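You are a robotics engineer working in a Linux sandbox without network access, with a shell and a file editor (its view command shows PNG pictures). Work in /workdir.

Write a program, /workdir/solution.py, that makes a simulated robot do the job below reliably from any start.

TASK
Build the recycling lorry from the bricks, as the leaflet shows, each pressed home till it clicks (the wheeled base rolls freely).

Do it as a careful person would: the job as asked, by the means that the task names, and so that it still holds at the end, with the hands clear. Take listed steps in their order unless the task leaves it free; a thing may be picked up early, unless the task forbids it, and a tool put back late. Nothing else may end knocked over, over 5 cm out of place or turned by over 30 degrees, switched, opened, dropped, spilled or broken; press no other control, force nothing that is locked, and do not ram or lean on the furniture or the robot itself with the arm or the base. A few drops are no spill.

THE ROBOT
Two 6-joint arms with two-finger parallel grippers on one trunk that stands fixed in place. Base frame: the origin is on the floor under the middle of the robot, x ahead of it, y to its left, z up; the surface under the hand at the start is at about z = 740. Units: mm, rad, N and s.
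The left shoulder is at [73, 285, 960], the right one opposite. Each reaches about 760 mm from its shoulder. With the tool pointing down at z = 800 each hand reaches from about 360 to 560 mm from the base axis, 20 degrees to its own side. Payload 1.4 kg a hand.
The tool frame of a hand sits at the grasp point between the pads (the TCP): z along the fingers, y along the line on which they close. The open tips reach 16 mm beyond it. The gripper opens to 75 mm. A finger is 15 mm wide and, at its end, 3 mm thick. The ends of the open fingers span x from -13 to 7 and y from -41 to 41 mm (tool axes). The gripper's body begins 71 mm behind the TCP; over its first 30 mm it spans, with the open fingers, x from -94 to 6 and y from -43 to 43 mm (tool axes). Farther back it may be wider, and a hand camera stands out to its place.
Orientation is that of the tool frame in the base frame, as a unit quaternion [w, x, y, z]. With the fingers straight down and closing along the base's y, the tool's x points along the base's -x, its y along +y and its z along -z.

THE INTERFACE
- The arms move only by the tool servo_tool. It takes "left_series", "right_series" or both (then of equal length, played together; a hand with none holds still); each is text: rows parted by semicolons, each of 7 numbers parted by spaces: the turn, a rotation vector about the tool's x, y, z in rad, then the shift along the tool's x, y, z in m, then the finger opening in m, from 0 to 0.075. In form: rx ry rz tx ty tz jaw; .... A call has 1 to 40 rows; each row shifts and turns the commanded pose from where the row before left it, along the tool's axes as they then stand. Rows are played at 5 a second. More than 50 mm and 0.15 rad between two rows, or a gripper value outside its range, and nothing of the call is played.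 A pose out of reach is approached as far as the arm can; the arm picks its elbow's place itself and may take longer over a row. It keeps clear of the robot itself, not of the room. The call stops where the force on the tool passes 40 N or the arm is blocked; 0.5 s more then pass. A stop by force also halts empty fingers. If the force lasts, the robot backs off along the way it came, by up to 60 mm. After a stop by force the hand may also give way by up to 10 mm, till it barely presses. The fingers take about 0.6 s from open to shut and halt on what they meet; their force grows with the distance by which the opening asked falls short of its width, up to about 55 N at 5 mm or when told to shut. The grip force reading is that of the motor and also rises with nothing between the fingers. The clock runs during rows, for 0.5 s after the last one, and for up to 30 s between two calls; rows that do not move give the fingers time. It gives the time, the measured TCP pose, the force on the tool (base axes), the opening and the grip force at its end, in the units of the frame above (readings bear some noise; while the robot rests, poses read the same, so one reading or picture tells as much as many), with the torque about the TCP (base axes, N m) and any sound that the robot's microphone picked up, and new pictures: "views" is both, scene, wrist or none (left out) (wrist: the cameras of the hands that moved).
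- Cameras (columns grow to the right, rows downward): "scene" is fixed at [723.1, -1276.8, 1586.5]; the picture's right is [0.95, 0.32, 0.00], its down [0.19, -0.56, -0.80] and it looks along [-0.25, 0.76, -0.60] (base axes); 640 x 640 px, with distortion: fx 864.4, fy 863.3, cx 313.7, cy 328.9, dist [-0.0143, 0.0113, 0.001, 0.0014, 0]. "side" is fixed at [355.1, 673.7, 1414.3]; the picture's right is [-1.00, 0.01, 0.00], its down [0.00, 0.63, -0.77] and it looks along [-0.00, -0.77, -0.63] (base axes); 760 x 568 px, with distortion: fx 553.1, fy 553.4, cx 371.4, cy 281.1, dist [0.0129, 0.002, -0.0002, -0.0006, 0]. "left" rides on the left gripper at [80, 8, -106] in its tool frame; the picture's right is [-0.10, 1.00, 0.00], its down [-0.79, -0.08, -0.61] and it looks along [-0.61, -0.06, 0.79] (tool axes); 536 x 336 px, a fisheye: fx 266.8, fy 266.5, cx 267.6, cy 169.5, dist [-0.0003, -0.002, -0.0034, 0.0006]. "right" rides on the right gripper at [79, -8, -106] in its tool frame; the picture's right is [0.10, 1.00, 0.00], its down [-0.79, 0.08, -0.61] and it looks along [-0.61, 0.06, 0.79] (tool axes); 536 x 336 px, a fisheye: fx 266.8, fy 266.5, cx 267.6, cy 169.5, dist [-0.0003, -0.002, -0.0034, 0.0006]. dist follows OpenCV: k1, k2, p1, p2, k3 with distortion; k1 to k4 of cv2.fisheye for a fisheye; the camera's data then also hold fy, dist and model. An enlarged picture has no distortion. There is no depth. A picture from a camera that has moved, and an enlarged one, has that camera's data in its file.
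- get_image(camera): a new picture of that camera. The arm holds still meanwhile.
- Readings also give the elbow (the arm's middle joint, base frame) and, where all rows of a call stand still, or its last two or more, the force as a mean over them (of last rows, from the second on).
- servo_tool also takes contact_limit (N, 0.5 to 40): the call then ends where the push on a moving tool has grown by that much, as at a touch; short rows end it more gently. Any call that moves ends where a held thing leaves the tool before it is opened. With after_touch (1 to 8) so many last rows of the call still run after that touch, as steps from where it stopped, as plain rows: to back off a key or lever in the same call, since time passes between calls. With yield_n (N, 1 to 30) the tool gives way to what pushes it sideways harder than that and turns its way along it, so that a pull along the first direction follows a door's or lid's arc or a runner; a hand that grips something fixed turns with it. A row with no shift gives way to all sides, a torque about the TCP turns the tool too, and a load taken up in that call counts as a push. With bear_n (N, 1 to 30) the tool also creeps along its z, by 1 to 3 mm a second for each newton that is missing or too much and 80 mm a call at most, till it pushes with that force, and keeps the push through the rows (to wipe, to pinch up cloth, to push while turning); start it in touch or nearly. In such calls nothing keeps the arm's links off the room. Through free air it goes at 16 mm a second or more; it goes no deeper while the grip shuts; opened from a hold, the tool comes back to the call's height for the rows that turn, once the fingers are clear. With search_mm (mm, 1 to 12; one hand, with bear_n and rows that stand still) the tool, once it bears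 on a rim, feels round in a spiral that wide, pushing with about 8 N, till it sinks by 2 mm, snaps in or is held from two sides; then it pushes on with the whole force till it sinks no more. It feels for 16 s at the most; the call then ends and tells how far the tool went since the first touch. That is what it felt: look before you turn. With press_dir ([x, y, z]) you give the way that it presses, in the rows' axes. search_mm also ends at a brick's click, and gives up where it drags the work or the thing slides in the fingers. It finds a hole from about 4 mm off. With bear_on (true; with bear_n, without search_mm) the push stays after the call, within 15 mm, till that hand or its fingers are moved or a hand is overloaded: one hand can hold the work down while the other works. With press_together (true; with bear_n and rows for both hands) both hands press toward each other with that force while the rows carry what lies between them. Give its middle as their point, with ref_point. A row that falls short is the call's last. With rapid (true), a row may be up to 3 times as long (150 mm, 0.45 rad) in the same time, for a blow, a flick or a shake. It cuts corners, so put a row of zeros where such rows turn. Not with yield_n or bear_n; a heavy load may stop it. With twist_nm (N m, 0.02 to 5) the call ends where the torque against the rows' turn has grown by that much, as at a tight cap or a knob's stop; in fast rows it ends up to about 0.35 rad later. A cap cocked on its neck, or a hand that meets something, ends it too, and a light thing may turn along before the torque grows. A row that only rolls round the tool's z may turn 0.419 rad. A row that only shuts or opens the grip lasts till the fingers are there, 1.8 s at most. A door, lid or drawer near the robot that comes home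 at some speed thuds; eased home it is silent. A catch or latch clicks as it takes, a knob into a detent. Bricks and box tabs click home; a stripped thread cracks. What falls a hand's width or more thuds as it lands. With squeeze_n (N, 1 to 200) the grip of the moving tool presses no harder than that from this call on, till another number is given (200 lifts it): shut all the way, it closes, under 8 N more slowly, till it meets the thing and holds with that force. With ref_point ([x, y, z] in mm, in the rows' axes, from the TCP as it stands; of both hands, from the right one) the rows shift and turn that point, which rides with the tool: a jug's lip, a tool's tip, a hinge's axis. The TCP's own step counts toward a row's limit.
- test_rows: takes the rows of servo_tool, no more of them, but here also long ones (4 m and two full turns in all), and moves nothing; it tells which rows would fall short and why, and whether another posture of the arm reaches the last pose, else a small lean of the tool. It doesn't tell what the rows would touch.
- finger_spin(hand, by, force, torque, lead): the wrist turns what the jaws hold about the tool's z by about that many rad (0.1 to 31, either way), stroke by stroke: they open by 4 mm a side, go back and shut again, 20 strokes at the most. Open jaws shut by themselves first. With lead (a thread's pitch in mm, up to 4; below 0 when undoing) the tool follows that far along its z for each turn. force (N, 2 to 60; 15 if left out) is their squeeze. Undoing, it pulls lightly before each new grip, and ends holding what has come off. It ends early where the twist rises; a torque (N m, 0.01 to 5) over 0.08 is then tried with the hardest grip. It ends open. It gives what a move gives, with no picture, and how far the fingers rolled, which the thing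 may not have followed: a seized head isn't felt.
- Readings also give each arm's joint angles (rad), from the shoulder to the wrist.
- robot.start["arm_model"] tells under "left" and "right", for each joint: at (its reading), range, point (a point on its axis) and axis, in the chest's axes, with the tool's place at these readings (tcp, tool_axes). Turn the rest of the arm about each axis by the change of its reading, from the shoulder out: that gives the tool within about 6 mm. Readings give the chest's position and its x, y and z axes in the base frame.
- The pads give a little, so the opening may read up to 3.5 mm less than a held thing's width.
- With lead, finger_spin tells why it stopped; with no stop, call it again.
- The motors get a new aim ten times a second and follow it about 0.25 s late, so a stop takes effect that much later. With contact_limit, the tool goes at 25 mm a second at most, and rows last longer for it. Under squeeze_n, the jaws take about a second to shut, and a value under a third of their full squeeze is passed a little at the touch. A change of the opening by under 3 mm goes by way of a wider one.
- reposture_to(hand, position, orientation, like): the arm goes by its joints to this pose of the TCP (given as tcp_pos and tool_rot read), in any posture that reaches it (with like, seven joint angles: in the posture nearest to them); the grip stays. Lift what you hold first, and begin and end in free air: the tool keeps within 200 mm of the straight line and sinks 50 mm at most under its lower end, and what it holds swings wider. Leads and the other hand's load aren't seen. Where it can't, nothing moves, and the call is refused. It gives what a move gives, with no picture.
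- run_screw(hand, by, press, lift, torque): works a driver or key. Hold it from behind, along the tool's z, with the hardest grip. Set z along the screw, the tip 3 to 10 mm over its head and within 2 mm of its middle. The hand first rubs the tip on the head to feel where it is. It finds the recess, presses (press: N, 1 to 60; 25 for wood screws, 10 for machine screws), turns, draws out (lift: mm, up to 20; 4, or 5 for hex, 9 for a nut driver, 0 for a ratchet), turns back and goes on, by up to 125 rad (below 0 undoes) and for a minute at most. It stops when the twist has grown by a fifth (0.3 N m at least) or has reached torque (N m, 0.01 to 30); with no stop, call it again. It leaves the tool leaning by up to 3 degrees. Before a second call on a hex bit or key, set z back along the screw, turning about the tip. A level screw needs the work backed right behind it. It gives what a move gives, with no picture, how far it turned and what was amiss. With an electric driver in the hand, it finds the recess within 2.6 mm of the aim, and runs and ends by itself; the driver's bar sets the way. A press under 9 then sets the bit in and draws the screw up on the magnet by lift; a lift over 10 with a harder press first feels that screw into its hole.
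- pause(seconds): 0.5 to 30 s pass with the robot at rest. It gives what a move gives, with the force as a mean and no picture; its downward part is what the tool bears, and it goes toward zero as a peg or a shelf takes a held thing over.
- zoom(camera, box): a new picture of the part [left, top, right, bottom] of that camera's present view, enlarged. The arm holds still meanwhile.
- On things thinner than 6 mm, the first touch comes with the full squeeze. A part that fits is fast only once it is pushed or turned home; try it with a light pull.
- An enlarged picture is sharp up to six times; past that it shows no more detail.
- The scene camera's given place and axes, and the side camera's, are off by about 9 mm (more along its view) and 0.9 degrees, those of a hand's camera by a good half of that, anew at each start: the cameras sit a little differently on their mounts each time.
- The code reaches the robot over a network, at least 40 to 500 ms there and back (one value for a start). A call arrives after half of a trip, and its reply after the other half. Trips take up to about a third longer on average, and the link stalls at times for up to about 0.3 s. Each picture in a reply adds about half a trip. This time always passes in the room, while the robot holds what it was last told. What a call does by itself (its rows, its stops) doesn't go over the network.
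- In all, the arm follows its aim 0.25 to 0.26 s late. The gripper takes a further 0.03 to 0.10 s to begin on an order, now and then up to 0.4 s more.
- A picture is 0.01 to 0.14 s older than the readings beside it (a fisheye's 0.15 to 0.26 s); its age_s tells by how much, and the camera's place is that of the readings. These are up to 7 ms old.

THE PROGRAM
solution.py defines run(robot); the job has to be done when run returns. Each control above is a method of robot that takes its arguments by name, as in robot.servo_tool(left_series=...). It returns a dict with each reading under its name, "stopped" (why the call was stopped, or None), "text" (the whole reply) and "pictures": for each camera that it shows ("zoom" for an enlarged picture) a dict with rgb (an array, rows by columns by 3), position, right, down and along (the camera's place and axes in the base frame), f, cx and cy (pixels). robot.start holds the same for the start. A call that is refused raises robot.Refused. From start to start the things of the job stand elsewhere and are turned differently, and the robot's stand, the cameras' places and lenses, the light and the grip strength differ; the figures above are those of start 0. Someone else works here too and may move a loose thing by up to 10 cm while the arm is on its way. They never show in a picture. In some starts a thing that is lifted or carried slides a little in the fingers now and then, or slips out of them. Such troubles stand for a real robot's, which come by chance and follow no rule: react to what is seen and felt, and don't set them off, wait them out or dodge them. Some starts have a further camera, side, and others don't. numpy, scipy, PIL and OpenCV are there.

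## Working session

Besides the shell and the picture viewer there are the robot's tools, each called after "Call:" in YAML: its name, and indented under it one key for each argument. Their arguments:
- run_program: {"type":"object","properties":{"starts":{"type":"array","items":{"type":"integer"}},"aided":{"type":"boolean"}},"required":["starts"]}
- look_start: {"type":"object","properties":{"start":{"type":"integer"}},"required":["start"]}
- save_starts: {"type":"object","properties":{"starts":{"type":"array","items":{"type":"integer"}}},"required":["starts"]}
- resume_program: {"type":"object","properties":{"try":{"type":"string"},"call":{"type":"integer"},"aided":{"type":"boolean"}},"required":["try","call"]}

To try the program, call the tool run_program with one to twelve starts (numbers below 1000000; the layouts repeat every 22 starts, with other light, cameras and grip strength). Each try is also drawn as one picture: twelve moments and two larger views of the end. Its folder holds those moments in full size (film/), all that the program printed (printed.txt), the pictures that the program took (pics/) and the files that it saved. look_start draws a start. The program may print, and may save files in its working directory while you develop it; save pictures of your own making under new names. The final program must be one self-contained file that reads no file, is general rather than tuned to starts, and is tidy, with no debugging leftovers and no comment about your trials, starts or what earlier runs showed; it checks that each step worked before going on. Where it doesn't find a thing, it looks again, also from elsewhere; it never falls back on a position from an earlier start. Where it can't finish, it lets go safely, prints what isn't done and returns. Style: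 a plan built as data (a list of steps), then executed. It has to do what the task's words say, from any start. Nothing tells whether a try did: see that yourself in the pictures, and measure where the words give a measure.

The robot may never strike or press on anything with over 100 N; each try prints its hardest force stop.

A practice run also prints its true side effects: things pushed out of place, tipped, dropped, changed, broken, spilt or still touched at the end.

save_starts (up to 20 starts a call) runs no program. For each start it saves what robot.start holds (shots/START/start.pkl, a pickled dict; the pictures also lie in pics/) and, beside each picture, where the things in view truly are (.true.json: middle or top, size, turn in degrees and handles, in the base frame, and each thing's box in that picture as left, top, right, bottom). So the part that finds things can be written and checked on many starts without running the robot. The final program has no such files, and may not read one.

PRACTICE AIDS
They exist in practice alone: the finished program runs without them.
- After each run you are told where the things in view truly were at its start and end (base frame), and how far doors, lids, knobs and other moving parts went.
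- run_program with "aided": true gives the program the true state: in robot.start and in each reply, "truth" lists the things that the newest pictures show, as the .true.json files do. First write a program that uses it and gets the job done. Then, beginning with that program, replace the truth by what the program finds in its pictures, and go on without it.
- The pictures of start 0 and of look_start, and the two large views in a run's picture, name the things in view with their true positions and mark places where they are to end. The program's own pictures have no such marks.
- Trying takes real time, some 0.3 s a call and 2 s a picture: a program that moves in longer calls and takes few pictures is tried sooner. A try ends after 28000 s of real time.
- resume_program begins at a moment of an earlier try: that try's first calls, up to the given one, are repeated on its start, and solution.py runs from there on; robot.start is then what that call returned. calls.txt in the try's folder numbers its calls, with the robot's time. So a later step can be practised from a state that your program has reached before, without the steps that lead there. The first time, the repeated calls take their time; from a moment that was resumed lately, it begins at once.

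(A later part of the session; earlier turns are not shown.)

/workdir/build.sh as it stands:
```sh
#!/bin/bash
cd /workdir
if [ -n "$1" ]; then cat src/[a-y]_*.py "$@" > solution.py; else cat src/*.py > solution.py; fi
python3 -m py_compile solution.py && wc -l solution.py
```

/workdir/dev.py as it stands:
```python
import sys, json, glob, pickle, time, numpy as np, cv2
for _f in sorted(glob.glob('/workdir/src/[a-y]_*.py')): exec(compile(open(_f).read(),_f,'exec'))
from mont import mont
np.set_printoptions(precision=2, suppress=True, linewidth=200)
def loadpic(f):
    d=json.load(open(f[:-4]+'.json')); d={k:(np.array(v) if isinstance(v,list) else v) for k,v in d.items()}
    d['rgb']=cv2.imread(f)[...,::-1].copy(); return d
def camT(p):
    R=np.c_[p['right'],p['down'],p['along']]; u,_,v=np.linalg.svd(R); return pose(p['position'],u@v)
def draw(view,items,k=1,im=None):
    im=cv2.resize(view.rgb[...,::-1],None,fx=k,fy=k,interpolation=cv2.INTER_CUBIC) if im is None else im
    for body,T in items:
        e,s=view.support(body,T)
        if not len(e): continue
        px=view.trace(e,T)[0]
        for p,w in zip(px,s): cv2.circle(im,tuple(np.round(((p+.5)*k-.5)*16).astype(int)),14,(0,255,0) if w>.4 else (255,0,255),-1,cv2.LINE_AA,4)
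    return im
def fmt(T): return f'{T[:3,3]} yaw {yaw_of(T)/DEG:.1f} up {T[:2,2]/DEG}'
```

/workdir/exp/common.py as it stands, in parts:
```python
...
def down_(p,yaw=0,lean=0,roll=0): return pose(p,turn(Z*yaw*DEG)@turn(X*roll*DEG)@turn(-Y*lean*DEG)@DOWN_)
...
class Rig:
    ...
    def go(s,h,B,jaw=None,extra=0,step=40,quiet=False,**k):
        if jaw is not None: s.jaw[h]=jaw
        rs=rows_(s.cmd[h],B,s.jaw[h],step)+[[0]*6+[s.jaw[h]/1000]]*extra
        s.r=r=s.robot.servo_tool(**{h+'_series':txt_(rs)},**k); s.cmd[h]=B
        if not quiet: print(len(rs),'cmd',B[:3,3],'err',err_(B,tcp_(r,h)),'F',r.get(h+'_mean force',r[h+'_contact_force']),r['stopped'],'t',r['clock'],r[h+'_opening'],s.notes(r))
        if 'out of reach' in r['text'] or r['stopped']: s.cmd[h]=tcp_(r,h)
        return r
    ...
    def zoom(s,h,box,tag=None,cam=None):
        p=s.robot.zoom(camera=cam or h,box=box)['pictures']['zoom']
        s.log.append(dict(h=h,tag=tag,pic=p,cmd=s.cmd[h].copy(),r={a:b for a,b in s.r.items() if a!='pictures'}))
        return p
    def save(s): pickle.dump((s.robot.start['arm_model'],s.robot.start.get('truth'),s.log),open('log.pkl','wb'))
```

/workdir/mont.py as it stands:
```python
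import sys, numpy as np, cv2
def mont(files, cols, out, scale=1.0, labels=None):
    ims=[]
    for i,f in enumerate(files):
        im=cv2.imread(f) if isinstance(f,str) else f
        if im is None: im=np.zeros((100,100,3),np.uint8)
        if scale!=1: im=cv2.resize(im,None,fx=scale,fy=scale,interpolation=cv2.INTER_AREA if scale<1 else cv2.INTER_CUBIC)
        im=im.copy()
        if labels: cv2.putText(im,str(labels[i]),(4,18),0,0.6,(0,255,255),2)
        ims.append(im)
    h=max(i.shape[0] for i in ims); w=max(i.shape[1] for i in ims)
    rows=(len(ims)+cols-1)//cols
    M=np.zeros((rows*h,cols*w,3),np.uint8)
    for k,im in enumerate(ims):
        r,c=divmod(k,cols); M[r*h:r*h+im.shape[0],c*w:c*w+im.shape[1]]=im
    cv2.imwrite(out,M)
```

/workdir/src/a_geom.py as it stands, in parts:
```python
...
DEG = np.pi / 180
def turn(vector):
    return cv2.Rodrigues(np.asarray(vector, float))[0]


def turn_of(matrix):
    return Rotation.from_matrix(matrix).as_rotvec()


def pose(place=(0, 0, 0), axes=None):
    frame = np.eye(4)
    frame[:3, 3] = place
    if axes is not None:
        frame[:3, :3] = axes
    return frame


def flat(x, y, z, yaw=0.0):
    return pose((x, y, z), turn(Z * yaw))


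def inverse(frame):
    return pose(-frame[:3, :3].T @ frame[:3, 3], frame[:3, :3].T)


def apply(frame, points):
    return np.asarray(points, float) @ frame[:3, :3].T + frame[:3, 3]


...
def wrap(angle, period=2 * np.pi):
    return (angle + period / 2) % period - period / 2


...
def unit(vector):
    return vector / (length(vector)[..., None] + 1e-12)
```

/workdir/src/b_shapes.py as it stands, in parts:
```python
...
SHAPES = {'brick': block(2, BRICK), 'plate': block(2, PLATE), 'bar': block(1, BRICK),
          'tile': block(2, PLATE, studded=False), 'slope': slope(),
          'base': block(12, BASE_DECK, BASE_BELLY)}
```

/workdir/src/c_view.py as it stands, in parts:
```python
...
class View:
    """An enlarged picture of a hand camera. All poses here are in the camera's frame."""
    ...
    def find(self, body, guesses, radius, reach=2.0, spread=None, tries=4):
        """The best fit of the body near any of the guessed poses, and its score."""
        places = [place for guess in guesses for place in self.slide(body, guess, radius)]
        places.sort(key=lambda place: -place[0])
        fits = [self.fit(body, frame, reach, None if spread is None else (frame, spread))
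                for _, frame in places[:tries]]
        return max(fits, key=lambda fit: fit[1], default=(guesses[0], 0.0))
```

Call:
run_program:
  starts: [0,4,11,14]
  aided: true

```text
start 0: the program ran to its end; ended at 91 s after 144 calls; force stops 0; side effects: none; picture: runs/007_start0/film.png
truly, at the start (base frame, mm): dark grey wheeled base middle [448.0, -276.0, 767.0], turned -108.0 degrees; blue two-by-three brick middle [333.0, 296.0, 752.0], turned 35.0 degrees; yellow two-by-three brick middle [294.0, -305.0, 761.0], turned -124.0 degrees; red two-by-three brick middle [349.0, -89.0, 761.0], turned 79.0 degrees; green two-by-three brick middle [356.0, 92.0, 761.0], turned -116.0 degrees; black two-by-three brick middle [289.0, 175.0, 761.0], turned 54.0 degrees; white two-by-three brick middle [508.0, -99.0, 761.0], turned 15.0 degrees; blue two-by-three brick middle [513.0, 25.0, 761.0], turned 54.0 degrees; yellow two-by-three brick middle [297.0, 21.0, 761.0], turned -91.0 degrees; red two-by-three brick middle [406.0, 23.0, 761.0], turned 96.0 degrees; green two-by-three brick middle [465.0, 102.0, 761.0], turned -166.0 degrees; orange two-by-three sloped brick middle [293.0, -656.0, 752.0], turned 120.0 degrees; light blue two-by-three brick middle [250.0, -151.0, 760.0], turned -80.0 degrees; grey two-by-three building tile middle [383.0, -663.0, 743.0], turned -58.0 degrees; grey two-by-three building tile middle [406.0, -485.0, 752.0], turned 87.0 degrees; grey two-by-three building tile middle [220.0, -564.0, 748.0], turned 108.0 degrees
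truly, at the end (base frame, mm): dark grey wheeled base middle [448.0, -276.0, 767.0], turned -108.0 degrees; blue two-by-three brick middle [333.0, 296.0, 752.0], turned 35.0 degrees; yellow two-by-three brick middle [294.0, -305.0, 761.0], turned -124.0 degrees; red two-by-three brick middle [349.0, -89.0, 761.0], turned 79.0 degrees; green two-by-three brick middle [356.0, 92.0, 761.0], turned -116.0 degrees; black two-by-three brick middle [289.0, 175.0, 761.0], turned 54.0 degrees; white two-by-three brick middle [508.0, -99.0, 761.0], turned 15.0 degrees; blue two-by-three brick middle [513.0, 25.0, 761.0], turned 54.0 degrees; yellow two-by-three brick middle [297.0, 21.0, 761.0], turned -91.0 degrees; red two-by-three brick middle [406.0, 23.0, 761.0], turned 96.0 degrees; green two-by-three brick middle [465.0, 102.0, 761.0], turned -166.0 degrees; orange two-by-three sloped brick middle [293.0, -656.0, 752.0], turned 120.0 degrees; light blue two-by-three brick middle [250.0, -151.0, 760.0], turned -80.0 degrees; grey two-by-three building tile middle [383.0, -663.0, 743.0], turned -58.0 degrees; grey two-by-three building tile middle [406.0, -485.0, 752.0], turned 87.0 degrees; grey two-by-three building tile middle [220.0, -564.0, 748.0], turned 108.0 degrees
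11 cmd [300. 420. 980.] err [ 2.3  -1.6  -0.5   0.27 -0.19  0.51] F [-3.3, -2.5, -2.5] None t 2.8 74.9 []
10 cmd [ 300. -420.  980.] err [ 1.2   1.8  -2.   -0.64 -0.35 -0.39] F [-4.5, 3.5, -2.8] None t 61.9 74.9 []
9 cmd [300. 420. 980.] err [-0.2  -1.6  -0.5  -0.09 -0.83  0.51] F [-3.0, -2.5, -2.6] None t 91.3 74.9 []

start 4: the program ran to its end; ended at 101 s after 143 calls; force stops 0; side effects: none; picture: runs/007_start4/film.png
truly, at the start (base frame, mm): dark grey wheeled base middle [441.0, -200.0, 767.0], turned 94.0 degrees; blue two-by-three brick middle [249.0, -247.0, 760.0], turned -162.0 degrees; yellow two-by-three brick middle [428.0, -378.0, 761.0], turned 50.0 degrees; red two-by-three brick middle [288.0, -157.0, 761.0], turned 117.0 degrees; green two-by-three brick middle [498.0, 223.0, 761.0], turned -126.0 degrees; black two-by-three brick middle [493.0, 303.0, 752.0], turned -178.0 degrees; white two-by-three brick middle [284.0, 292.0, 752.0], turned 126.0 degrees; blue two-by-three brick middle [474.0, 23.0, 761.0], turned 118.0 degrees; yellow two-by-three brick middle [332.0, 121.0, 761.0], turned 32.0 degrees; red two-by-three brick middle [220.0, 86.0, 756.0], turned -90.0 degrees; green two-by-three brick middle [518.0, -41.0, 761.0], turned -173.0 degrees; orange two-by-three sloped brick middle [216.0, -64.0, 756.0], turned 77.0 degrees; light blue two-by-three brick middle [305.0, -1.0, 761.0], turned -161.0 degrees; grey two-by-three building tile middle [254.0, -465.0, 752.0], turned 44.0 degrees; grey two-by-three building tile middle [216.0, -574.0, 743.0], turned 39.0 degrees; grey two-by-three building tile middle [295.0, -591.0, 743.0], turned 28.0 degrees
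truly, at the end (base frame, mm): dark grey wheeled base middle [441.0, -200.0, 767.0], turned 94.0 degrees; blue two-by-three brick middle [249.0, -247.0, 760.0], turned -162.0 degrees; yellow two-by-three brick middle [428.0, -378.0, 761.0], turned 50.0 degrees; red two-by-three brick middle [288.0, -157.0, 761.0], turned 117.0 degrees; green two-by-three brick middle [498.0, 223.0, 761.0], turned -126.0 degrees; black two-by-three brick middle [493.0, 303.0, 752.0], turned -178.0 degrees; white two-by-three brick middle [284.0, 292.0, 752.0], turned 126.0 degrees; blue two-by-three brick middle [474.0, 23.0, 761.0], turned 118.0 degrees; yellow two-by-three brick middle [332.0, 121.0, 761.0], turned 32.0 degrees; red two-by-three brick middle [220.0, 86.0, 756.0], turned -90.0 degrees; green two-by-three brick middle [518.0, -41.0, 761.0], turned -173.0 degrees; orange two-by-three sloped brick middle [216.0, -64.0, 756.0], turned 77.0 degrees; light blue two-by-three brick middle [305.0, -1.0, 761.0], turned -161.0 degrees; grey two-by-three building tile middle [254.0, -465.0, 752.0], turned 44.0 degrees; grey two-by-three building tile middle [216.0, -574.0, 743.0], turned 39.0 degrees; grey two-by-three building tile middle [295.0, -591.0, 743.0], turned 28.0 degrees
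8 cmd [300. 420. 980.] err [-0.3  -3.2  -0.1   0.88  0.27 -0.08] F [-5.0, -2.4, -2.2] None t 2.2 75.1 []
10 cmd [ 300. -420.  980.] err [-1.7   2.2  -0.4  -0.27 -0.19 -0.04] F [-3.4, 1.8, -2.7] None t 72.6 75.1 []
8 cmd [300. 420. 980.] err [ 0.2  -1.9  -5.5   0.12  1.3   0.04] F [1.1, 1.1, -2.4] None t 101.0 75.1 []

start 11: the program ran to its end; ended at 112 s after 143 calls; force stops 0; side effects: none; picture: runs/007_start11/film.png
truly, at the start (base frame, mm): dark grey wheeled base middle [501.0, -162.0, 767.0], turned 94.0 degrees; blue two-by-three brick middle [220.0, 17.0, 757.0], turned -137.0 degrees; yellow two-by-three brick middle [501.0, -28.0, 761.0], turned 167.0 degrees; red two-by-three brick middle [225.0, -452.0, 757.0], turned 109.0 degrees; green two-by-three brick middle [407.0, 199.0, 761.0], turned -88.0 degrees; black two-by-three brick middle [227.0, -78.0, 758.0], turned -136.0 degrees; white two-by-three brick middle [431.0, 285.0, 752.0], turned 143.0 degrees; blue two-by-three brick middle [358.0, -40.0, 761.0], turned -74.0 degrees; yellow two-by-three brick middle [309.0, 323.0, 752.0], turned 125.0 degrees; red two-by-three brick middle [386.0, 108.0, 761.0], turned 78.0 degrees; green two-by-three brick middle [470.0, 171.0, 761.0], turned -147.0 degrees; orange two-by-three sloped brick middle [471.0, -290.0, 761.0], turned -89.0 degrees; light blue two-by-three brick middle [252.0, 113.0, 760.0], turned 93.0 degrees; grey two-by-three building tile middle [352.0, -193.0, 752.0], turned 49.0 degrees; grey two-by-three building tile middle [328.0, -436.0, 752.0], turned 76.0 degrees; grey two-by-three building tile middle [242.0, -519.0, 751.0], turned -166.0 degrees
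truly, at the end (base frame, mm): dark grey wheeled base middle [501.0, -162.0, 767.0], turned 94.0 degrees; blue two-by-three brick middle [220.0, 17.0, 757.0], turned -137.0 degrees; yellow two-by-three brick middle [501.0, -28.0, 761.0], turned 167.0 degrees; red two-by-three brick middle [225.0, -452.0, 757.0], turned 109.0 degrees; green two-by-three brick middle [407.0, 199.0, 761.0], turned -88.0 degrees; black two-by-three brick middle [227.0, -78.0, 758.0], turned -136.0 degrees; white two-by-three brick middle [431.0, 285.0, 752.0], turned 143.0 degrees; blue two-by-three brick middle [358.0, -40.0, 761.0], turned -74.0 degrees; yellow two-by-three brick middle [309.0, 323.0, 752.0], turned 125.0 degrees; red two-by-three brick middle [386.0, 108.0, 761.0], turned 78.0 degrees; green two-by-three brick middle [470.0, 171.0, 761.0], turned -147.0 degrees; orange two-by-three sloped brick middle [471.0, -290.0, 761.0], turned -89.0 degrees; light blue two-by-three brick middle [252.0, 113.0, 760.0], turned 93.0 degrees; grey two-by-three building tile middle [352.0, -193.0, 752.0], turned 49.0 degrees; grey two-by-three building tile middle [328.0, -436.0, 752.0], turned 76.0 degrees; grey two-by-three building tile middle [242.0, -519.0, 751.0], turned -166.0 degrees
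6 cmd [300. 420. 980.] err [-1.7   0.1   0.1   0.77  0.25  0.04] F [-1.3, -2.1, -1.1] None t 1.8 75.0 []
11 cmd [ 300. -420.  980.] err [-2.3   2.2  -0.5  -0.06 -0.34 -0.39] F [-4.4, 1.9, -1.7] None t 79.4 75.0 []
5 cmd [300. 420. 980.] err [ 3.5   0.2  -5.   -0.53  0.37  0.28] F [0.7, -0.2, -1.5] None t 111.9 75.0 []

start 14: the program ran to its end; ended at 107 s after 145 calls; force stops 0; side effects: none; picture: runs/007_start14/film.png
truly, at the start (base frame, mm): dark grey wheeled base middle [435.0, -122.0, 767.0], turned -89.0 degrees; blue two-by-three brick middle [351.0, 150.0, 761.0], turned 128.0 degrees; yellow two-by-three brick middle [443.0, -329.0, 761.0], turned 22.0 degrees; red two-by-three brick middle [247.0, -97.0, 760.0], turned -50.0 degrees; green two-by-three brick middle [383.0, 280.0, 761.0], turned -168.0 degrees; black two-by-three brick middle [220.0, 289.0, 756.0], turned -109.0 degrees; white two-by-three brick middle [526.0, -26.0, 761.0], turned 12.0 degrees; blue two-by-three brick middle [513.0, 225.0, 761.0], turned -177.0 degrees; yellow two-by-three brick middle [488.0, 90.0, 761.0], turned -43.0 degrees; red two-by-three brick middle [269.0, 83.0, 761.0], turned -138.0 degrees; green two-by-three brick middle [220.0, 174.0, 757.0], turned -61.0 degrees; orange two-by-three sloped brick middle [292.0, -537.0, 752.0], turned -99.0 degrees; light blue two-by-three brick middle [285.0, 227.0, 761.0], turned -83.0 degrees; grey two-by-three building tile middle [360.0, -519.0, 743.0], turned -178.0 degrees; grey two-by-three building tile middle [243.0, -411.0, 751.0], turned -93.0 degrees; grey two-by-three building tile middle [250.0, -228.0, 752.0], turned -9.0 degrees
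truly, at the end (base frame, mm): dark grey wheeled base middle [435.0, -122.0, 767.0], turned -89.0 degrees; blue two-by-three brick middle [351.0, 150.0, 761.0], turned 128.0 degrees; yellow two-by-three brick middle [443.0, -329.0, 761.0], turned 22.0 degrees; red two-by-three brick middle [247.0, -97.0, 760.0], turned -50.0 degrees; green two-by-three brick middle [383.0, 280.0, 761.0], turned -168.0 degrees; black two-by-three brick middle [220.0, 289.0, 756.0], turned -109.0 degrees; white two-by-three brick middle [526.0, -26.0, 761.0], turned 12.0 degrees; blue two-by-three brick middle [513.0, 225.0, 761.0], turned -177.0 degrees; yellow two-by-three brick middle [488.0, 90.0, 761.0], turned -43.0 degrees; red two-by-three brick middle [269.0, 83.0, 761.0], turned -138.0 degrees; green two-by-three brick middle [220.0, 174.0, 757.0], turned -61.0 degrees; orange two-by-three sloped brick middle [292.0, -537.0, 752.0], turned -99.0 degrees; light blue two-by-three brick middle [285.0, 227.0, 761.0], turned -83.0 degrees; grey two-by-three building tile middle [360.0, -519.0, 743.0], turned -178.0 degrees; grey two-by-three building tile middle [243.0, -411.0, 751.0], turned -93.0 degrees; grey two-by-three building tile middle [250.0, -228.0, 752.0], turned -9.0 degrees
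5 cmd [300. 420. 980.] err [-4.2  -2.6  -1.6   0.07  0.25  0.15] F [-2.6, -2.8, -1.2] None t 1.6 75.0 []
16 cmd [ 300. -420.  980.] err [-0.2   2.8  -4.8   0.23  0.66  0.66] F [-2.8, 1.6, -4.2] None t 71.3 75.0 []
11 cmd [300. 420. 980.] err [ 3.2   2.   -1.    0.05  0.36 -0.77] F [5.4, 0.8, 2.0] None t 106.6 75.0 []
```

```bash
cd /workdir; ls -la --time-style=full-iso runs/*/log.pkl runs/*/solution.py
```

```text
-rw-r--r-- 1 agent agent     1119 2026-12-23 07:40:22.451942748 +0000 runs/003_start3/solution.py
-rw-r--r-- 1 agent agent   263284 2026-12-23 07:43:10.296844557 +0000 runs/004_start0/log.pkl
-rw-r--r-- 1 agent agent     2369 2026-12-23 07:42:21.540524756 +0000 runs/004_start0/solution.py
-rw-r--r-- 1 agent agent    56245 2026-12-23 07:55:02.287380703 +0000 runs/005_start0/log.pkl
-rw-r--r-- 1 agent agent     3093 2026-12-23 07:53:37.260041614 +0000 runs/005_start0/solution.py
-rw-r--r-- 1 agent agent 10803597 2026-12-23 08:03:44.889844862 +0000 runs/006_start0/log.pkl
-rw-r--r-- 1 agent agent    17931 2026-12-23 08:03:26.136604536 +0000 runs/006_start0/solution.py
-rw-r--r-- 1 agent agent 52012608 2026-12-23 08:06:50.501836527 +0000 runs/007_start0/log.pkl
-rw-r--r-- 1 agent agent    18393 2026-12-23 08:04:22.594154947 +0000 runs/007_start0/solution.py
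-rw-r--r-- 1 agent agent 52012688 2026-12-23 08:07:06.849835793 +0000 runs/007_start11/log.pkl
-rw-r--r-- 1 agent agent    18393 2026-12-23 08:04:17.644975287 +0000 runs/007_start11/solution.py
-rw-r--r-- 1 agent agent 52012623 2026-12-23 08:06:55.485836303 +0000 runs/007_start14/log.pkl
-rw-r--r-- 1 agent agent    18393 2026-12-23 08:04:16.319275117 +0000 runs/007_start14/solution.py
-rw-r--r-- 1 agent agent 52012648 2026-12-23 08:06:53.141836408 +0000 runs/007_start4/log.pkl
-rw-r--r-- 1 agent agent    18393 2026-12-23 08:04:18.374688211 +0000 runs/007_start4/solution.py
```

```bash
cd /workdir; df -h . | tail -1
cat > t3.py <<'EOF'
from dev import *
cv2.setNumThreads(1)
for s in sys.argv[1:]:
    model,truth,log=pickle.load(open(f'runs/007_start{s}/log.pkl','rb'))
    out=[]
    for e in log:
        t=e['tag']; c=t['centre']; k='base' if 'base' in t['name'] else 'brick'
        W=flat(c[0],c[1],t['foot_top_z'][0],(t['yaw']+(90 if k=='brick' else 0))*DEG)
        v=View(e['pic']); C=camT(e['pic'])
        g=[inverse(C)@W@flat(0,0,dz,a*DEG) for a in (-5,0,5) for dz in (-8,0,8,16)]
        T,sc=v.find(SHAPES[k],g,28,tries=6)
        out.append(dict(h=e['h'],k=k,W=W,T=T,C=C,sc=sc,r=e['r'],cmd=e['cmd'],name=t['name']))
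    print(s,np.array([o['sc'] for o in out]))
    pickle.dump((model,out),open(f'err{s}.pkl','wb'))
EOF
python3 t3.py 0 4 & python3 t3.py 11 14; wait
python3 - <<'EOF'
import sys; sys.path.insert(0,'/workdir')
from dev import *
model,out=pickle.load(open('/workdir/err4.pkl','rb'))
for o in out[:42]:
    Ct=o['W']@inverse(o['T']); q=np.array(o['r'][o['h']+'_joint angles'])[[0,1,3,4,5,6]]
    print(o['k'],round(o['sc'],2),q,'rot',turn_of(Ct[:3,:3]@o['C'][:3,:3].T)/DEG,'obj',o['W'][:3,3]-(o['C']@o['T'])[:3,3])
EOF
```

```text
/dev/vda        252G  1.9G   80G   3% /
0 [0.82 0.82 0.81 0.82 0.8  0.8  0.77 0.78 0.75 0.87 0.88 0.87 0.91 0.92 0.92 0.87 0.87 0.86 0.83 0.81 0.82 0.89 0.88 0.89 0.91 0.91 0.91 0.91 0.91 0.91 0.85 0.85 0.85 0.88 0.89 0.88 0.88 0.89 0.9
 0.88 0.87 0.88 0.81 0.8  0.79 0.83 0.82 0.83 0.9  0.9  0.9  0.77 0.75 0.75 0.86 0.85 0.85 0.79 0.8  0.8 ]
4 [0.75 0.72 0.58 0.7  0.71 0.72 0.91 0.9  0.91 0.93 0.93 0.93 0.92 0.92 0.92 0.88 0.89 0.89 0.84 0.86 0.84 0.84 0.85 0.85 0.81 0.82 0.81 0.86 0.84 0.84 0.88 0.85 0.87 0.87 0.86 0.86 0.87 0.88 0.87
 0.91 0.91 0.9  0.86 0.87 0.88 0.81 0.79 0.8  0.83 0.82 0.81 0.79 0.78 0.78 0.83 0.82 0.81 0.87 0.87 0.86]
11 [0.91 0.91 0.92 0.84 0.84 0.84 0.88 0.87 0.87 0.9  0.89 0.89 0.91 0.92 0.91 0.78 0.78 0.76 0.79 0.78 0.78 0.84 0.83 0.81 0.83 0.84 0.84 0.87 0.87 0.86 0.85 0.85 0.85 0.8  0.81 0.81 0.9  0.9  0.91
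 0.87 0.86 0.86 0.86 0.86 0.88 0.77 0.77 0.77 0.85 0.86 0.85 0.82 0.81 0.82 0.7  0.71 0.69 0.78 0.79 0.79]
14 [0.9  0.92 0.91 0.88 0.85 0.85 0.89 0.89 0.89 0.7  0.77 0.51 0.86 0.86 0.84 0.82 0.79 0.81 0.5  0.71 0.45 0.9  0.9  0.91 0.81 0.8  0.82 0.84 0.85 0.87 0.88 0.89 0.88 0.83 0.83 0.82 0.91 0.91 0.91
 0.67 0.59 0.78 0.9  0.89 0.9  0.91 0.92 0.92 0.88 0.88 0.89 0.86 0.86 0.86 0.86 0.88 0.86 0.82 0.83 0.83]
base 0.75 [ 0.21  0.53  1.49  1.06  1.45 -0.16] rot [-0.17  1.73 -1.06] obj [-4.55 12.05  2.26]
base 0.72 [ 0.2   0.53  1.48  1.06  1.44 -0.16] rot [-0.91  1.38 -1.19] obj [-1.72 -4.21  4.31]
base 0.58 [ 0.21  0.53  1.47  1.08  1.46 -0.16] rot [-0.46  2.09 -0.61] obj [-2.67 -3.15  3.35]
base 0.7 [0.14 0.54 1.55 0.96 1.41 0.58] rot [-0.17  1.41 -0.71] obj [-1.14 -3.35  3.54]
base 0.71 [0.13 0.54 1.57 0.95 1.41 0.6 ] rot [ 0.16  1.27 -0.63] obj [-0.89 -1.92  2.96]
base 0.72 [0.11 0.54 1.56 0.95 1.39 0.6 ] rot [ 0.13  1.39 -0.67] obj [-1.81 -2.41  2.65]
brick 0.91 [-0.24  0.43  1.72  0.93  1.41 -1.09] rot [ 0.44  1.49 -1.44] obj [-0.92  5.8   2.97]
brick 0.9 [-0.25  0.43  1.72  0.91  1.42 -1.11] rot [ 0.51  1.35 -1.03] obj [-0.83  5.82  3.33]
brick 0.91 [-0.26  0.43  1.72  0.91  1.45 -1.11] rot [ 0.76  1.21 -0.92] obj [-0.29  7.64  3.07]
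brick 0.93 [-0.27  0.49  1.56  1.04  1.53  0.61] rot [ 0.81  1.04 -0.63] obj [0.6  2.14 3.41]
brick 0.93 [-0.26  0.49  1.54  1.07  1.53  0.63] rot [ 0.69  1.08 -1.51] obj [-1.01 -0.96  0.69]
brick 0.93 [-0.27  0.49  1.53  1.1   1.53  0.63] rot [ 0.75  1.03 -1.07] obj [0.15 1.71 3.18]
brick 0.92 [ 0.96  0.53  1.6   0.96  1.59 -0.93] rot [-1.55  0.52 -1.65] obj [-0.29 -6.56  0.22]
brick 0.92 [ 0.97  0.53  1.6   0.96  1.58 -0.95] rot [-1.64  0.28 -1.03] obj [ 0.54 -6.48 -0.25]
brick 0.92 [ 0.96  0.54  1.56  0.99  1.58 -0.95] rot [-1.13  0.13 -0.91] obj [ 0.14 -4.84  1.5 ]
brick 0.88 [0.   0.33 1.81 0.91 2.   1.11] rot [ 1.27  0.82 -0.27] obj [-1.86  2.99  3.17]
brick 0.89 [-0.01  0.33  1.8   0.94  2.    1.1 ] rot [ 1.2   1.   -0.93] obj [-2.21  3.8   1.47]
brick 0.89 [-0.02  0.33  1.8   0.94  2.    1.1 ] rot [ 1.18  1.06 -0.89] obj [-2.09  2.47  2.53]
brick 0.84 [0.59 0.02 2.15 0.85 1.69 0.47] rot [-0.74  0.99 -1.6 ] obj [ 0.62 -6.2   1.95]
brick 0.86 [0.58 0.02 2.15 0.85 1.68 0.44] rot [-1.13  1.18 -1.36] obj [-2.09 -3.9   0.13]
brick 0.84 [0.6  0.02 2.16 0.85 1.69 0.48] rot [-0.74  0.98 -1.09] obj [ 0.23 -5.39  2.45]
brick 0.84 [0.92 0.56 1.47 1.19 1.75 1.36] rot [-0.53  0.6  -0.31] obj [ 3.82 -7.6   1.08]
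brick 0.85 [0.91 0.56 1.47 1.18 1.74 1.35] rot [-0.95  0.81 -0.84] obj [ 0.7  -7.39  1.78]
brick 0.85 [0.89 0.59 1.44 1.18 1.72 1.31] rot [-1.03  0.7  -0.85] obj [ 1.48 -7.83  1.37]
base 0.81 [ 0.18  0.57  1.46  1.18  1.33 -1.56] rot [-0.2   0.81 -0.89] obj [-2.01  1.4   3.12]
base 0.82 [ 0.17  0.57  1.46  1.17  1.32 -1.55] rot [-0.34  0.91 -0.71] obj [-2.64  0.79  3.13]
base 0.81 [ 0.16  0.58  1.46  1.17  1.31 -1.55] rot [-0.22  0.92 -0.81] obj [-2.2   1.4   3.64]
brick 0.86 [0.54 0.64 1.45 0.64 1.66 0.01] rot [-0.42  1.51 -0.11] obj [-2.3  -6.2   0.76]
brick 0.84 [0.55 0.62 1.5  0.59 1.69 0.01] rot [-0.39  1.56 -0.84] obj [-2.08 -5.15 -0.49]
brick 0.84 [0.55 0.62 1.52 0.59 1.7  0.01] rot [-0.39  1.62 -0.7 ] obj [-2.69 -4.54 -0.46]
brick 0.88 [0.58 0.1  2.06 1.01 1.72 1.5 ] rot [-0.55  0.33 -0.5 ] obj [ 1.44 -5.76  2.19]
brick 0.85 [0.58 0.07 2.07 1.04 1.73 1.52] rot [-0.3   0.5  -0.91] obj [ 0.67 -6.37  1.53]
brick 0.87 [0.59 0.09 2.07 1.04 1.73 1.56] rot [-0.32  0.77 -1.26] obj [ 0.08 -6.49  2.2 ]
brick 0.87 [0.83 0.05 2.19 0.91 1.98 1.61] rot [-0.17  0.85 -1.14] obj [-1.69 -7.04  1.56]
brick 0.86 [0.86 0.04 2.23 0.87 2.   1.64] rot [-0.54  0.65 -0.99] obj [-0.96 -8.6   1.45]
brick 0.86 [0.85 0.02 2.29 0.81 2.   1.61] rot [-0.44  0.61 -0.97] obj [-0.98 -7.98  1.59]
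brick 0.87 [-0.37  0.27  1.85  0.84  1.22 -0.62] rot [ 0.59  0.83 -1.48] obj [0.92 5.51 3.37]
brick 0.88 [-0.37  0.32  1.78  0.89  1.2  -0.65] rot [ 0.63  1.26 -0.92] obj [-0.9   4.7   3.63]
brick 0.87 [-0.37  0.33  1.74  0.92  1.2  -0.65] rot [ 0.63  1.16 -0.88] obj [-0.97  4.57  3.42]
brick 0.91 [0.97 0.33 1.89 0.69 1.78 0.26] rot [-0.91  1.09 -1.03] obj [ 2.79 -7.95  0.4 ]
brick 0.91 [0.95 0.33 1.89 0.7  1.77 0.24] rot [-1.25  0.99 -0.51] obj [-0.3  -5.32 -0.49]
brick 0.9 [0.96 0.27 1.93 0.7  1.79 0.24] rot [-1.12  1.23 -0.84] obj [ 0.84 -5.32 -0.27]
```

```bash
cd /workdir; cat > src/d_chain.py <<'EOF'


# ------------------------------------------------------------------ an arm's joints

JOINTS = [0, 1, 3, 4, 5, 6]  # the entries of the readings that belong to real joints


class Chain:
    """The kinematics of one arm in the base frame."""

    def __init__(self, model, chest):
        self.rest = np.array(model['at'])[JOINTS]
        self.limits = np.array(model['range'])[JOINTS]
        self.points = np.array(model['point'])[JOINTS] + chest
        self.axes = unit(np.array(model['axis'])[JOINTS])
        axes = Rotation.from_matrix(np.array(model['tool_axes']).T).as_matrix()
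        self.tool = pose(np.array(model['tcp']) + chest, axes)
        self.foot = self.points[0]

    def links(self, angles):
        """The tool's pose, and a point and the direction of each joint's axis."""
        frame, points, axes = np.eye(4), [], []
        for change, point, axis in zip(angles - self.rest, self.points, self.axes):
            points.append(apply(frame, point))
            axes.append(frame[:3, :3] @ axis)
            spin = turn(axis * change)
            frame = frame @ pose(point - spin @ point, spin)
        return frame @ self.tool, np.array(points), np.array(axes)

    def jacobian(self, angles, place=None):
        """How a place that rides with the tool shifts and turns with each joint."""
        tool, points, axes = self.links(angles)
        place = tool[:3, 3] if place is None else place
        return np.r_[np.cross(axes, place - points).T, axes.T]

    def solve(self, tool, angles):
        """The joint angles for a pose near that of the given angles."""
        for _ in range(8):
            now = self.links(angles)[0]
            miss = np.r_[tool[:3, 3] - now[:3, 3], turn_of(tool[:3, :3] @ now[:3, :3].T)]
            if np.abs(miss * [1, 1, 1, 200, 200, 200]).max() < 0.005:
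                break
            angles = angles + np.clip(np.linalg.solve(self.jacobian(angles), miss), -0.4, 0.4)
        return angles
EOF
cat > t4.py <<'EOF'
from dev import *
def tcp_(r,h):
    q=r[h+'_tool_rot']; return pose(r[h+'_tcp_pos'],Rotation.from_quat([q[1],q[2],q[3],q[0]]).as_matrix())
def data(s,h):
    model,out=pickle.load(open(f'err{s}.pkl','rb')); ch=Chain(model[h],np.array(out[0]['r']['chest position'])); D=[]
    for o in out:
        if o['h']!=h or o['sc']<0.69: continue
        q=np.array(o['r'][h+'_joint angles'])[JOINTS]; tl,pts,ax=ch.links(q); tc=tcp_(o['r'],h)
        q=ch.solve(tc,q); qc=ch.solve(o['cmd'],q)
        seen=o['C']@o['T']; P=seen[:3,3]
        y=np.r_[o['W'][:3,3]-P,turn_of(o['W'][:3,:3]@seen[:3,:3].T)]
        J=ch.jacobian(q,P); R=tc[:3,:3]; c=o['C'][:3,3]
        M=np.r_[np.c_[R,np.cross(R.T,P-c).T],np.c_[np.zeros((3,3)),R]]
        com=[pts[2],pts[3],tc[:3,3]-120*tc[:3,2]-50*tc[:3,0]]; ms=[1.3,1.0,1.2]
        g=np.array([sum(m*9.81*np.cross(p-pts[j],-Z)@ax[j]/1000 for p,m,first in zip(com,ms,(1,2,5)) if j<=first) for j in range(6)])
        D.append(dict(q=q,qc=qc,y=y,J=J,M=M,g=g,fk=np.abs(tl[:3,3]-tc[:3,3]).max(),cam=inverse(tc)@o['C']))
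    return D
w=np.array([1,1,1,1/0.006,1/0.006,1/0.008])
if __name__=='__main__':
  for s in (0,4,11,14):
    D=data(s,'right'); print('start',s,len(D),'fk',max(d['fk'] for d in D)); qm=np.mean([d['q'] for d in D],0)
    if s==0: print(D[0]['cam']); print('deadband',np.percentile(np.abs([d['qc']-d['q'] for d in D]),[50,80,100],axis=0)*1000)
    for name in ('none','off','off+gain','off+grav','off+gain+grav','off+gain+grav+back','off+sin+grav+back'):
        A=[];y=[]
        for d in D:
            cols=[d['M']]; pr=[4,4,4,.008,.008,.008]
            if 'off' in name: cols.append(d['J']); pr+=[.03]*6
            if 'gain' in name: cols.append(d['J']*(d['q']-qm)); pr+=[.03]*6
            if 'sin' in name: cols+= [d['J']*np.sin(d['q']),d['J']*np.cos(d['q'])]; pr+=[.03]*12
            if 'grav' in name: cols.append(d['J']*d['g']); pr+=[.01]*6
            if 'back' in name: cols.append(d['J']*np.tanh((d['qc']-d['q'])/.003)); pr+=[.005]*6
            A.append(np.hstack(cols)*w[:,None]); y.append(d['y']*w)
        A=np.vstack(A); y=np.concatenate(y); W=np.ones(len(y))
        for it in range(5):
            x=np.linalg.solve((A.T*W)@A+np.diag(1/np.square(pr)),(A.T*W)@y); r=y-A@x; W=1/(1+(r/2.5)**2)
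        r=r.reshape(-1,6)/w; r[:,3:]/=DEG
        print(f'{name:20s}',1.48*np.median(np.abs(r),0), '' if name!='off+gain+grav+back' else f'\n   cam {x[:3]} {x[3:6]/DEG}\n'+str(x[6:].reshape(-1,6)*1000))
EOF
python3 t4.py
```

```text
start 0 42 fk 0.8282134747747136
[[   0.1    -0.79   -0.61   79.59]
 [   1.      0.08    0.06   -8.35]
 [  -0.     -0.61    0.79 -106.85]
 [   0.      0.      0.      1.  ]]
deadband [[ 4.41 12.14 10.81  8.69  6.04  7.27]
 [ 7.47 17.76 17.67 13.89 10.02 11.85]
 [11.32 43.55 68.74 92.68 14.21 15.71]]
none                 [ 2.95 17.59  4.06  2.44  0.83  0.49] 
off                  [1.68 7.5  1.98 0.81 0.28 0.52] 
off+gain             [2.47 3.04 2.24 0.84 0.21 1.12] 
off+grav             [1.73 8.05 2.24 0.81 0.2  0.53] 
off+gain+grav        [2.53 3.05 2.49 0.88 0.19 1.14] 
off+gain+grav+back   [2.66 2.52 2.24 0.7  0.21 0.97] 
   cam [-2.89  1.95 -1.73] [ 0.32  0.08 -0.15]
[[-13.31  -2.85  44.12   8.68   0.64 -25.32]
 [-25.72 -52.51 -32.57 -15.07  17.98  -4.21]
 [  0.     2.99  -7.61  -3.73   4.56   2.29]
 [ -4.05   0.45   0.41  -1.84  -4.73  -3.66]]
off+sin+grav+back    [1.91 1.85 2.01 0.64 0.26 0.69] 
start 4 41 fk 0.7421843893471305
none                 [1.71 8.34 1.68 1.05 0.44 0.26] 
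off                  [2.91 3.78 1.57 0.22 0.24 0.23] 
off+gain             [1.53 1.08 1.6  0.31 0.18 0.62] 
off+grav             [2.15 2.34 1.3  0.28 0.17 0.23] 
off+gain+grav        [1.42 1.2  1.44 0.29 0.19 0.61] 
off+gain+grav+back   [1.38 1.49 1.41 0.3  0.17 0.47] 
   cam [-3.62 -0.08 -2.17] [0.06 0.15 0.05]
[[ -5.47  21.19  14.86  20.07  -2.85   9.98]
 [-12.94  11.01   1.85  -7.49  -5.46  -2.57]
 [  0.    -1.35  -5.23  15.21  -2.75   1.32]
 [ -3.63  -1.37  -2.01  -1.63  -2.48  -0.05]]
off+sin+grav+back    [0.97 1.49 1.34 0.27 0.2  0.55] 
start 11 42 fk 0.6613730615005124
none                 [2.45 5.3  1.54 1.55 0.93 0.43] 
off                  [1.07 1.57 1.18 0.38 0.34 0.5 ] 
off+gain             [0.67 1.3  1.12 0.41 0.21 0.67] 
off+grav             [0.75 1.48 1.08 0.44 0.29 0.53] 
off+gain+grav        [0.63 1.29 1.16 0.39 0.21 0.68] 
off+gain+grav+back   [0.7  0.72 1.1  0.45 0.2  0.69] 
   cam [-1.49  1.13 -0.24] [ 0.17 -0.18 -0.04]
[[ -5.54  -7.71  45.62 -37.7  -25.47  -3.62]
 [  5.49  -5.67 -21.36 -21.81  -4.69  -1.18]
 [  0.    -1.31  -0.87  -6.37   7.5    0.32]
 [ -3.04  -0.52  -0.92  -0.47  -0.68  -1.81]]
off+sin+grav+back    [0.69 0.67 1.09 0.44 0.19 0.68] 
start 14 37 fk 0.6580646824733094
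none                 [4.67 6.93 1.98 1.41 2.58 0.29] 
off                  [0.91 3.77 2.02 0.61 0.52 0.33] 
off+gain             [1.13 1.41 1.04 0.52 0.42 0.22] 
off+grav             [0.75 3.38 0.86 0.5  0.44 0.37] 
off+gain+grav        [0.9  1.38 1.01 0.52 0.46 0.22] 
off+gain+grav+back   [1.01 1.12 0.94 0.53 0.33 0.25] 
   cam [5.48 0.63 0.39] [ 0.2  -0.35  0.09]
[[  2.79 -79.75   6.81 -32.03  -6.06  26.41]
 [ 11.44  16.4   11.73 -23.55 -26.97   0.13]
 [  0.     3.76   5.85 -15.76  -4.43  -0.47]
 [ -2.45  -0.61  -0.18  -1.37  -1.51  -1.62]]
off+sin+grav+back    [0.81 1.06 0.92 0.51 0.32 0.28] 
```

```bash
cd /workdir; cat > t5.py <<'EOF'
from t4 import *
sets={(s,h):data(s,h) for s in (0,4,11,14) for h in ('right',)}
for name in ('off+back','off+back+mount','off+back+gain','off+back+sin','off+back+s2','off+back+s3','off+back+sin+s2','off+back+sin+s2+grav','off+back+sin+s2+mount','off+back+sin+s2+len','off+back+sin+s2+s3+grav+mount+len'):
    line=[];ev=0;xs=[]
    for (s,h),D in sets.items():
        qm=np.mean([d['q'] for d in D],0); A=[];y=[]
        for d in D:
            cols=[d['M'],d['J'],d['J']*np.tanh((d['qc']-d['q'])/.003)]; pr=[3,3,3,.006,.006,.006]+[.03]*6+[.003]*6
            if 'gain' in name: cols.append(d['J']*(d['q']-qm)); pr+=[.03]*6
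            for nm,k,sg in (('sin',1,.02),('s2',2,.01),('s3',3,.005)):
                if nm in name: cols+= [d['J']*np.sin(k*d['q']),d['J']*np.cos(k*d['q'])]; pr+=[sg]*12
            if 'grav' in name: cols.append(d['J']*d['g']); pr+=[.004]*6
            P=np.cross(d['J'][:3,0],Z)
            if 'mount' in name: cols.append(np.r_[np.c_[np.eye(3),np.cross(np.eye(3),P-[0,0,160]).T],np.c_[np.zeros((3,3)),np.eye(3)]]); pr+=[4]*3+[.01]*3
            if 'len' in name:
                J=d['J']; v=[np.cross(J[3:,j],J[:3,j]-J[:3,j+1]) for j in (1,2)]+[J[3:,1]]
                cols.append(np.r_[unit(np.array(v)).T,np.zeros((3,3))]); pr+=[2]*3
            A.append(np.hstack(cols)*w[:,None]); y.append(d['y']*w)
        A=np.vstack(A); y=np.concatenate(y); W=np.ones(len(y))
        for it in range(5):
            H=(A.T*W)@A+np.diag(1/np.square(pr)); x=np.linalg.solve(H,(A.T*W)@y); r=y-A@x; W=1/(1+(r/2.5)**2)
        ev+=0.5*(6.25*np.log1p((r/2.5)**2).sum()+(x**2/np.square(pr)).sum()+np.linalg.slogdet(H)[1])+np.log(pr).sum()
        r=r.reshape(-1,6)/w; r[:,3:]/=DEG; line.append(np.round(1.48*np.median(np.abs(r),0),1)); xs.append(x)
    print(f'{name:36s}',round(ev),*line)
    if name=='off+back+sin+s2+mount':
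        for x in xs: print((x[6:].reshape(-1,6)*1000).round(0))
EOF
python3 t5.py
```

```text
off+back                             1128 [2.5 7.6 2.3 0.9 0.3 0.4] [1.6 2.6 1.4 0.3 0.2 0.4] [0.8 1.7 1.1 0.4 0.4 0.5] [1.  3.  2.2 0.7 0.5 0.3]
off+back+mount                       553 [1.2 1.1 0.9 0.3 0.3 0.3] [0.7 0.9 0.4 0.2 0.2 0.2] [0.5 0.4 0.6 0.2 0.2 0.6] [0.5 0.8 0.5 0.2 0.2 0.3]
off+back+gain                        945 [2.7 2.5 2.3 0.7 0.2 1. ] [1.3 1.6 1.6 0.3 0.2 0.5] [0.7 0.7 1.1 0.5 0.2 0.7] [1.2 1.1 0.9 0.5 0.3 0.2]
off+back+sin                         912 [2.  1.9 2.1 0.7 0.3 0.7] [1.  1.5 1.4 0.3 0.2 0.6] [0.6 0.6 1.1 0.5 0.2 0.7] [0.8 1.2 0.9 0.5 0.3 0.3]
off+back+s2                          900 [2.1 1.7 1.9 0.6 0.3 0.5] [0.9 1.3 1.4 0.3 0.2 0.6] [0.6 0.6 1.1 0.4 0.2 0.6] [0.9 1.1 0.8 0.5 0.3 0.3]
off+back+s3                          898 [2.2 1.7 1.8 0.7 0.3 0.5] [1.2 1.5 1.5 0.3 0.2 0.5] [0.7 0.6 1.1 0.5 0.2 0.7] [1.  1.3 1.  0.5 0.3 0.2]
off+back+sin+s2                      913 [2.1 1.7 1.9 0.6 0.3 0.5] [1.  1.2 1.4 0.3 0.2 0.5] [0.6 0.6 1.1 0.4 0.2 0.6] [0.8 1.1 0.9 0.5 0.3 0.2]
off+back+sin+s2+grav                 910 [2.  1.7 2.1 0.6 0.3 0.5] [0.9 1.3 1.3 0.3 0.2 0.5] [0.6 0.6 1.  0.4 0.2 0.6] [0.7 1.1 0.9 0.5 0.3 0.2]
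off+back+sin+s2+mount                581 [1.2 1.1 0.7 0.2 0.2 0.3] [0.4 0.6 0.4 0.2 0.1 0.2] [0.5 0.6 0.5 0.2 0.1 0.3] [0.7 0.9 0.6 0.2 0.2 0.2]
[[    3.    -3.    14.    36.     5.    -9.]
 [   -3.     0.    -0.    -1.    -2.    -1.]
 [    3.     1.     1.     6.    -6.    -0.]
 [   -3.     4.    14.     9.     7.    -3.]
 [   -2.     5.    -1.     0.     4.    -4.]
 [   -0.     1.    -1.     5.     8.     1.]
 [12894.   520. -5324.    -4.   -27.     0.]]
[[    1.     4.    10.    10.   -13.    17.]
 [   -3.    -1.    -2.    -2.    -1.    -1.]
 [   -1.    -0.    -1.     0.     1.     1.]
 [    0.     0.     4.    13.     9.    -1.]
 [    1.    -0.     3.     6.     4.    -2.]
 [   -2.    -1.     4.     3.    -6.     1.]
 [ 6030.  -581. -1260.    -1.   -13.     0.]]
[[   -5.    22.    -9.   -29.   -28.    -3.]
 [   -3.    -1.    -1.    -1.    -1.    -1.]
 [   -6.     1.    -4.    -5.    -7.    -1.]
 [    1.     9.    -1.     5.     4.    -1.]
 [   -2.    -0.     2.     6.     1.    -2.]
 [    2.     2.     3.    -4.    -2.    -1.]
 [-7553. -4220.   212.    -2.   -16.    -1.]]
[[   -3.    -4.     4.   -27.   -11.    15.]
 [   -2.    -1.    -0.    -1.    -1.    -1.]
 [    7.     2.     4.   -13.     1.    -2.]
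 [   -4.     1.     2.     7.     9.    11.]
 [   -0.     3.     5.     3.     4.     1.]
 [   -0.     0.    -1.     3.    -5.    -2.]
 [-7186.  1652. -1519.     4.   -20.    -0.]]
off+back+sin+s2+len                  882 [2.  1.7 1.6 0.6 0.3 0.5] [1.  1.3 1.2 0.3 0.2 0.5] [0.5 0.6 1.1 0.4 0.2 0.5] [0.7 1.1 0.7 0.5 0.2 0.2]
off+back+sin+s2+s3+grav+mount+len    596 [1.2 1.1 0.7 0.2 0.2 0.3] [0.5 0.6 0.4 0.2 0.1 0.1] [0.5 0.6 0.4 0.1 0.1 0.2] [0.7 1.  0.5 0.1 0.2 0.2]
```

```bash
cd /workdir
cat > exp/e4.py <<'EOF'
def run(robot):
    g=Rig(robot); side=robot.start['pictures']['side']; h='left'; print(side['position'])
    P=np.array([420,230,900.]); d=unit(side['position']-P); az=np.degrees(np.arctan2(d[1],d[0])); print(az,d)
    g.go(h,down_(P))
    for k,(jaw,yaw) in enumerate(((75,az-90),(0,az-90),(75,az),(48,az),(0,az))):
        B=down_(P,wrap(yaw*DEG,np.pi)/DEG)
        g.go(h,B,jaw=jaw,extra=4)
        c=(P+[0,0,45]-side['position'])@camT(side)[:3,:3]; u=side['cx']+side['f']*c[0]/c[2]; v=side['cy']+side['f']*c[1]/c[2]; w=int(side['f']*125/c[2])
        g.zoom(h,[int(u-w),int(v-w),int(u+w),int(v+w)],cam='side')
        g.zoom(h,[168,90,368,290])
    g.save()
EOF
./build.sh exp/common.py exp/e4.py
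```

```text
424 solution.py
```

Call:
run_program:
  starts: [7]

```text
start 7: the program ran to its end; ended at 17 s after 16 calls; force stops 0; side effects: none; picture: runs/008_start7/film.png
truly, at the start (base frame, mm): dark grey wheeled base middle [563.0, -118.0, 767.0], turned -165.0 degrees; blue two-by-three brick middle [443.0, 223.0, 761.0], turned -102.0 degrees; yellow two-by-three brick middle [414.0, -138.0, 761.0], turned 120.0 degrees; red two-by-three brick middle [551.0, -233.0, 761.0], turned 37.0 degrees; green two-by-three brick middle [423.0, -44.0, 761.0], turned -6.0 degrees; black two-by-three brick middle [658.0, 252.0, 761.0], turned -58.0 degrees; white two-by-three brick middle [417.0, 380.0, 752.0], turned -34.0 degrees; blue two-by-three brick middle [646.0, 183.0, 761.0], turned -42.0 degrees; yellow two-by-three brick middle [645.0, 106.0, 761.0], turned -41.0 degrees; red two-by-three brick middle [560.0, 160.0, 761.0], turned -109.0 degrees; green two-by-three brick middle [365.0, -207.0, 756.0], turned 5.0 degrees; orange two-by-three sloped brick middle [564.0, -308.0, 761.0], turned 15.0 degrees; light blue two-by-three brick middle [368.0, 189.0, 757.0], turned -27.0 degrees; grey two-by-three building tile middle [626.0, -392.0, 752.0], turned 112.0 degrees; grey two-by-three building tile middle [387.0, -430.0, 751.0], turned 172.0 degrees; grey two-by-three building tile middle [390.0, -501.0, 751.0], turned 32.0 degrees
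truly, at the end (base frame, mm): dark grey wheeled base middle [563.0, -118.0, 767.0], turned -165.0 degrees; blue two-by-three brick middle [443.0, 223.0, 761.0], turned -102.0 degrees; yellow two-by-three brick middle [414.0, -138.0, 761.0], turned 120.0 degrees; red two-by-three brick middle [551.0, -233.0, 761.0], turned 37.0 degrees; green two-by-three brick middle [423.0, -44.0, 761.0], turned -6.0 degrees; black two-by-three brick middle [658.0, 252.0, 761.0], turned -58.0 degrees; white two-by-three brick middle [417.0, 380.0, 752.0], turned -34.0 degrees; blue two-by-three brick middle [646.0, 183.0, 761.0], turned -42.0 degrees; yellow two-by-three brick middle [645.0, 106.0, 761.0], turned -41.0 degrees; red two-by-three brick middle [560.0, 160.0, 761.0], turned -109.0 degrees; green two-by-three brick middle [365.0, -207.0, 756.0], turned 5.0 degrees; orange two-by-three sloped brick middle [564.0, -308.0, 761.0], turned 15.0 degrees; light blue two-by-three brick middle [368.0, 189.0, 757.0], turned -27.0 degrees; grey two-by-three building tile middle [626.0, -392.0, 752.0], turned 112.0 degrees; grey two-by-three building tile middle [387.0, -430.0, 751.0], turned 172.0 degrees; grey two-by-three building tile middle [390.0, -501.0, 751.0], turned 32.0 degrees
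[  19.6  766.6 1080.2]
126.72955099381281 [-0.58  0.77  0.26]
5 cmd [420. 230. 900.] err [-5.   -0.2   1.8  -0.11  0.46  0.  ] F [-4.8, 0.3, -1.2] None t 1.7 75.0 []
9 cmd [420. 230. 900.] err [-0.9  -0.6  -4.2   0.    0.73 -0.48] F [4.2, -0.88, 0.29] None t 4.1 75.0 []
5 cmd [420. 230. 900.] err [-1.   -0.5  -3.9   0.    0.73 -0.48] F [0.6, -0.35, -0.81] None t 6.7 0.0 []
16 cmd [420. 230. 900.] err [-0.1   1.1  -4.2   0.05  0.87  0.7 ] F [5.17, -1.12, 0.22] None t 11.0 74.9 []
5 cmd [420. 230. 900.] err [-0.3   1.1  -4.4   0.05  0.87  0.7 ] F [4.58, -0.89, 0.28] None t 13.4 47.9 []
5 cmd [420. 230. 900.] err [-0.4   1.   -4.2   0.15  0.82  0.7 ] F [4.22, -0.93, 0.08] None t 16.1 0.0 []
```

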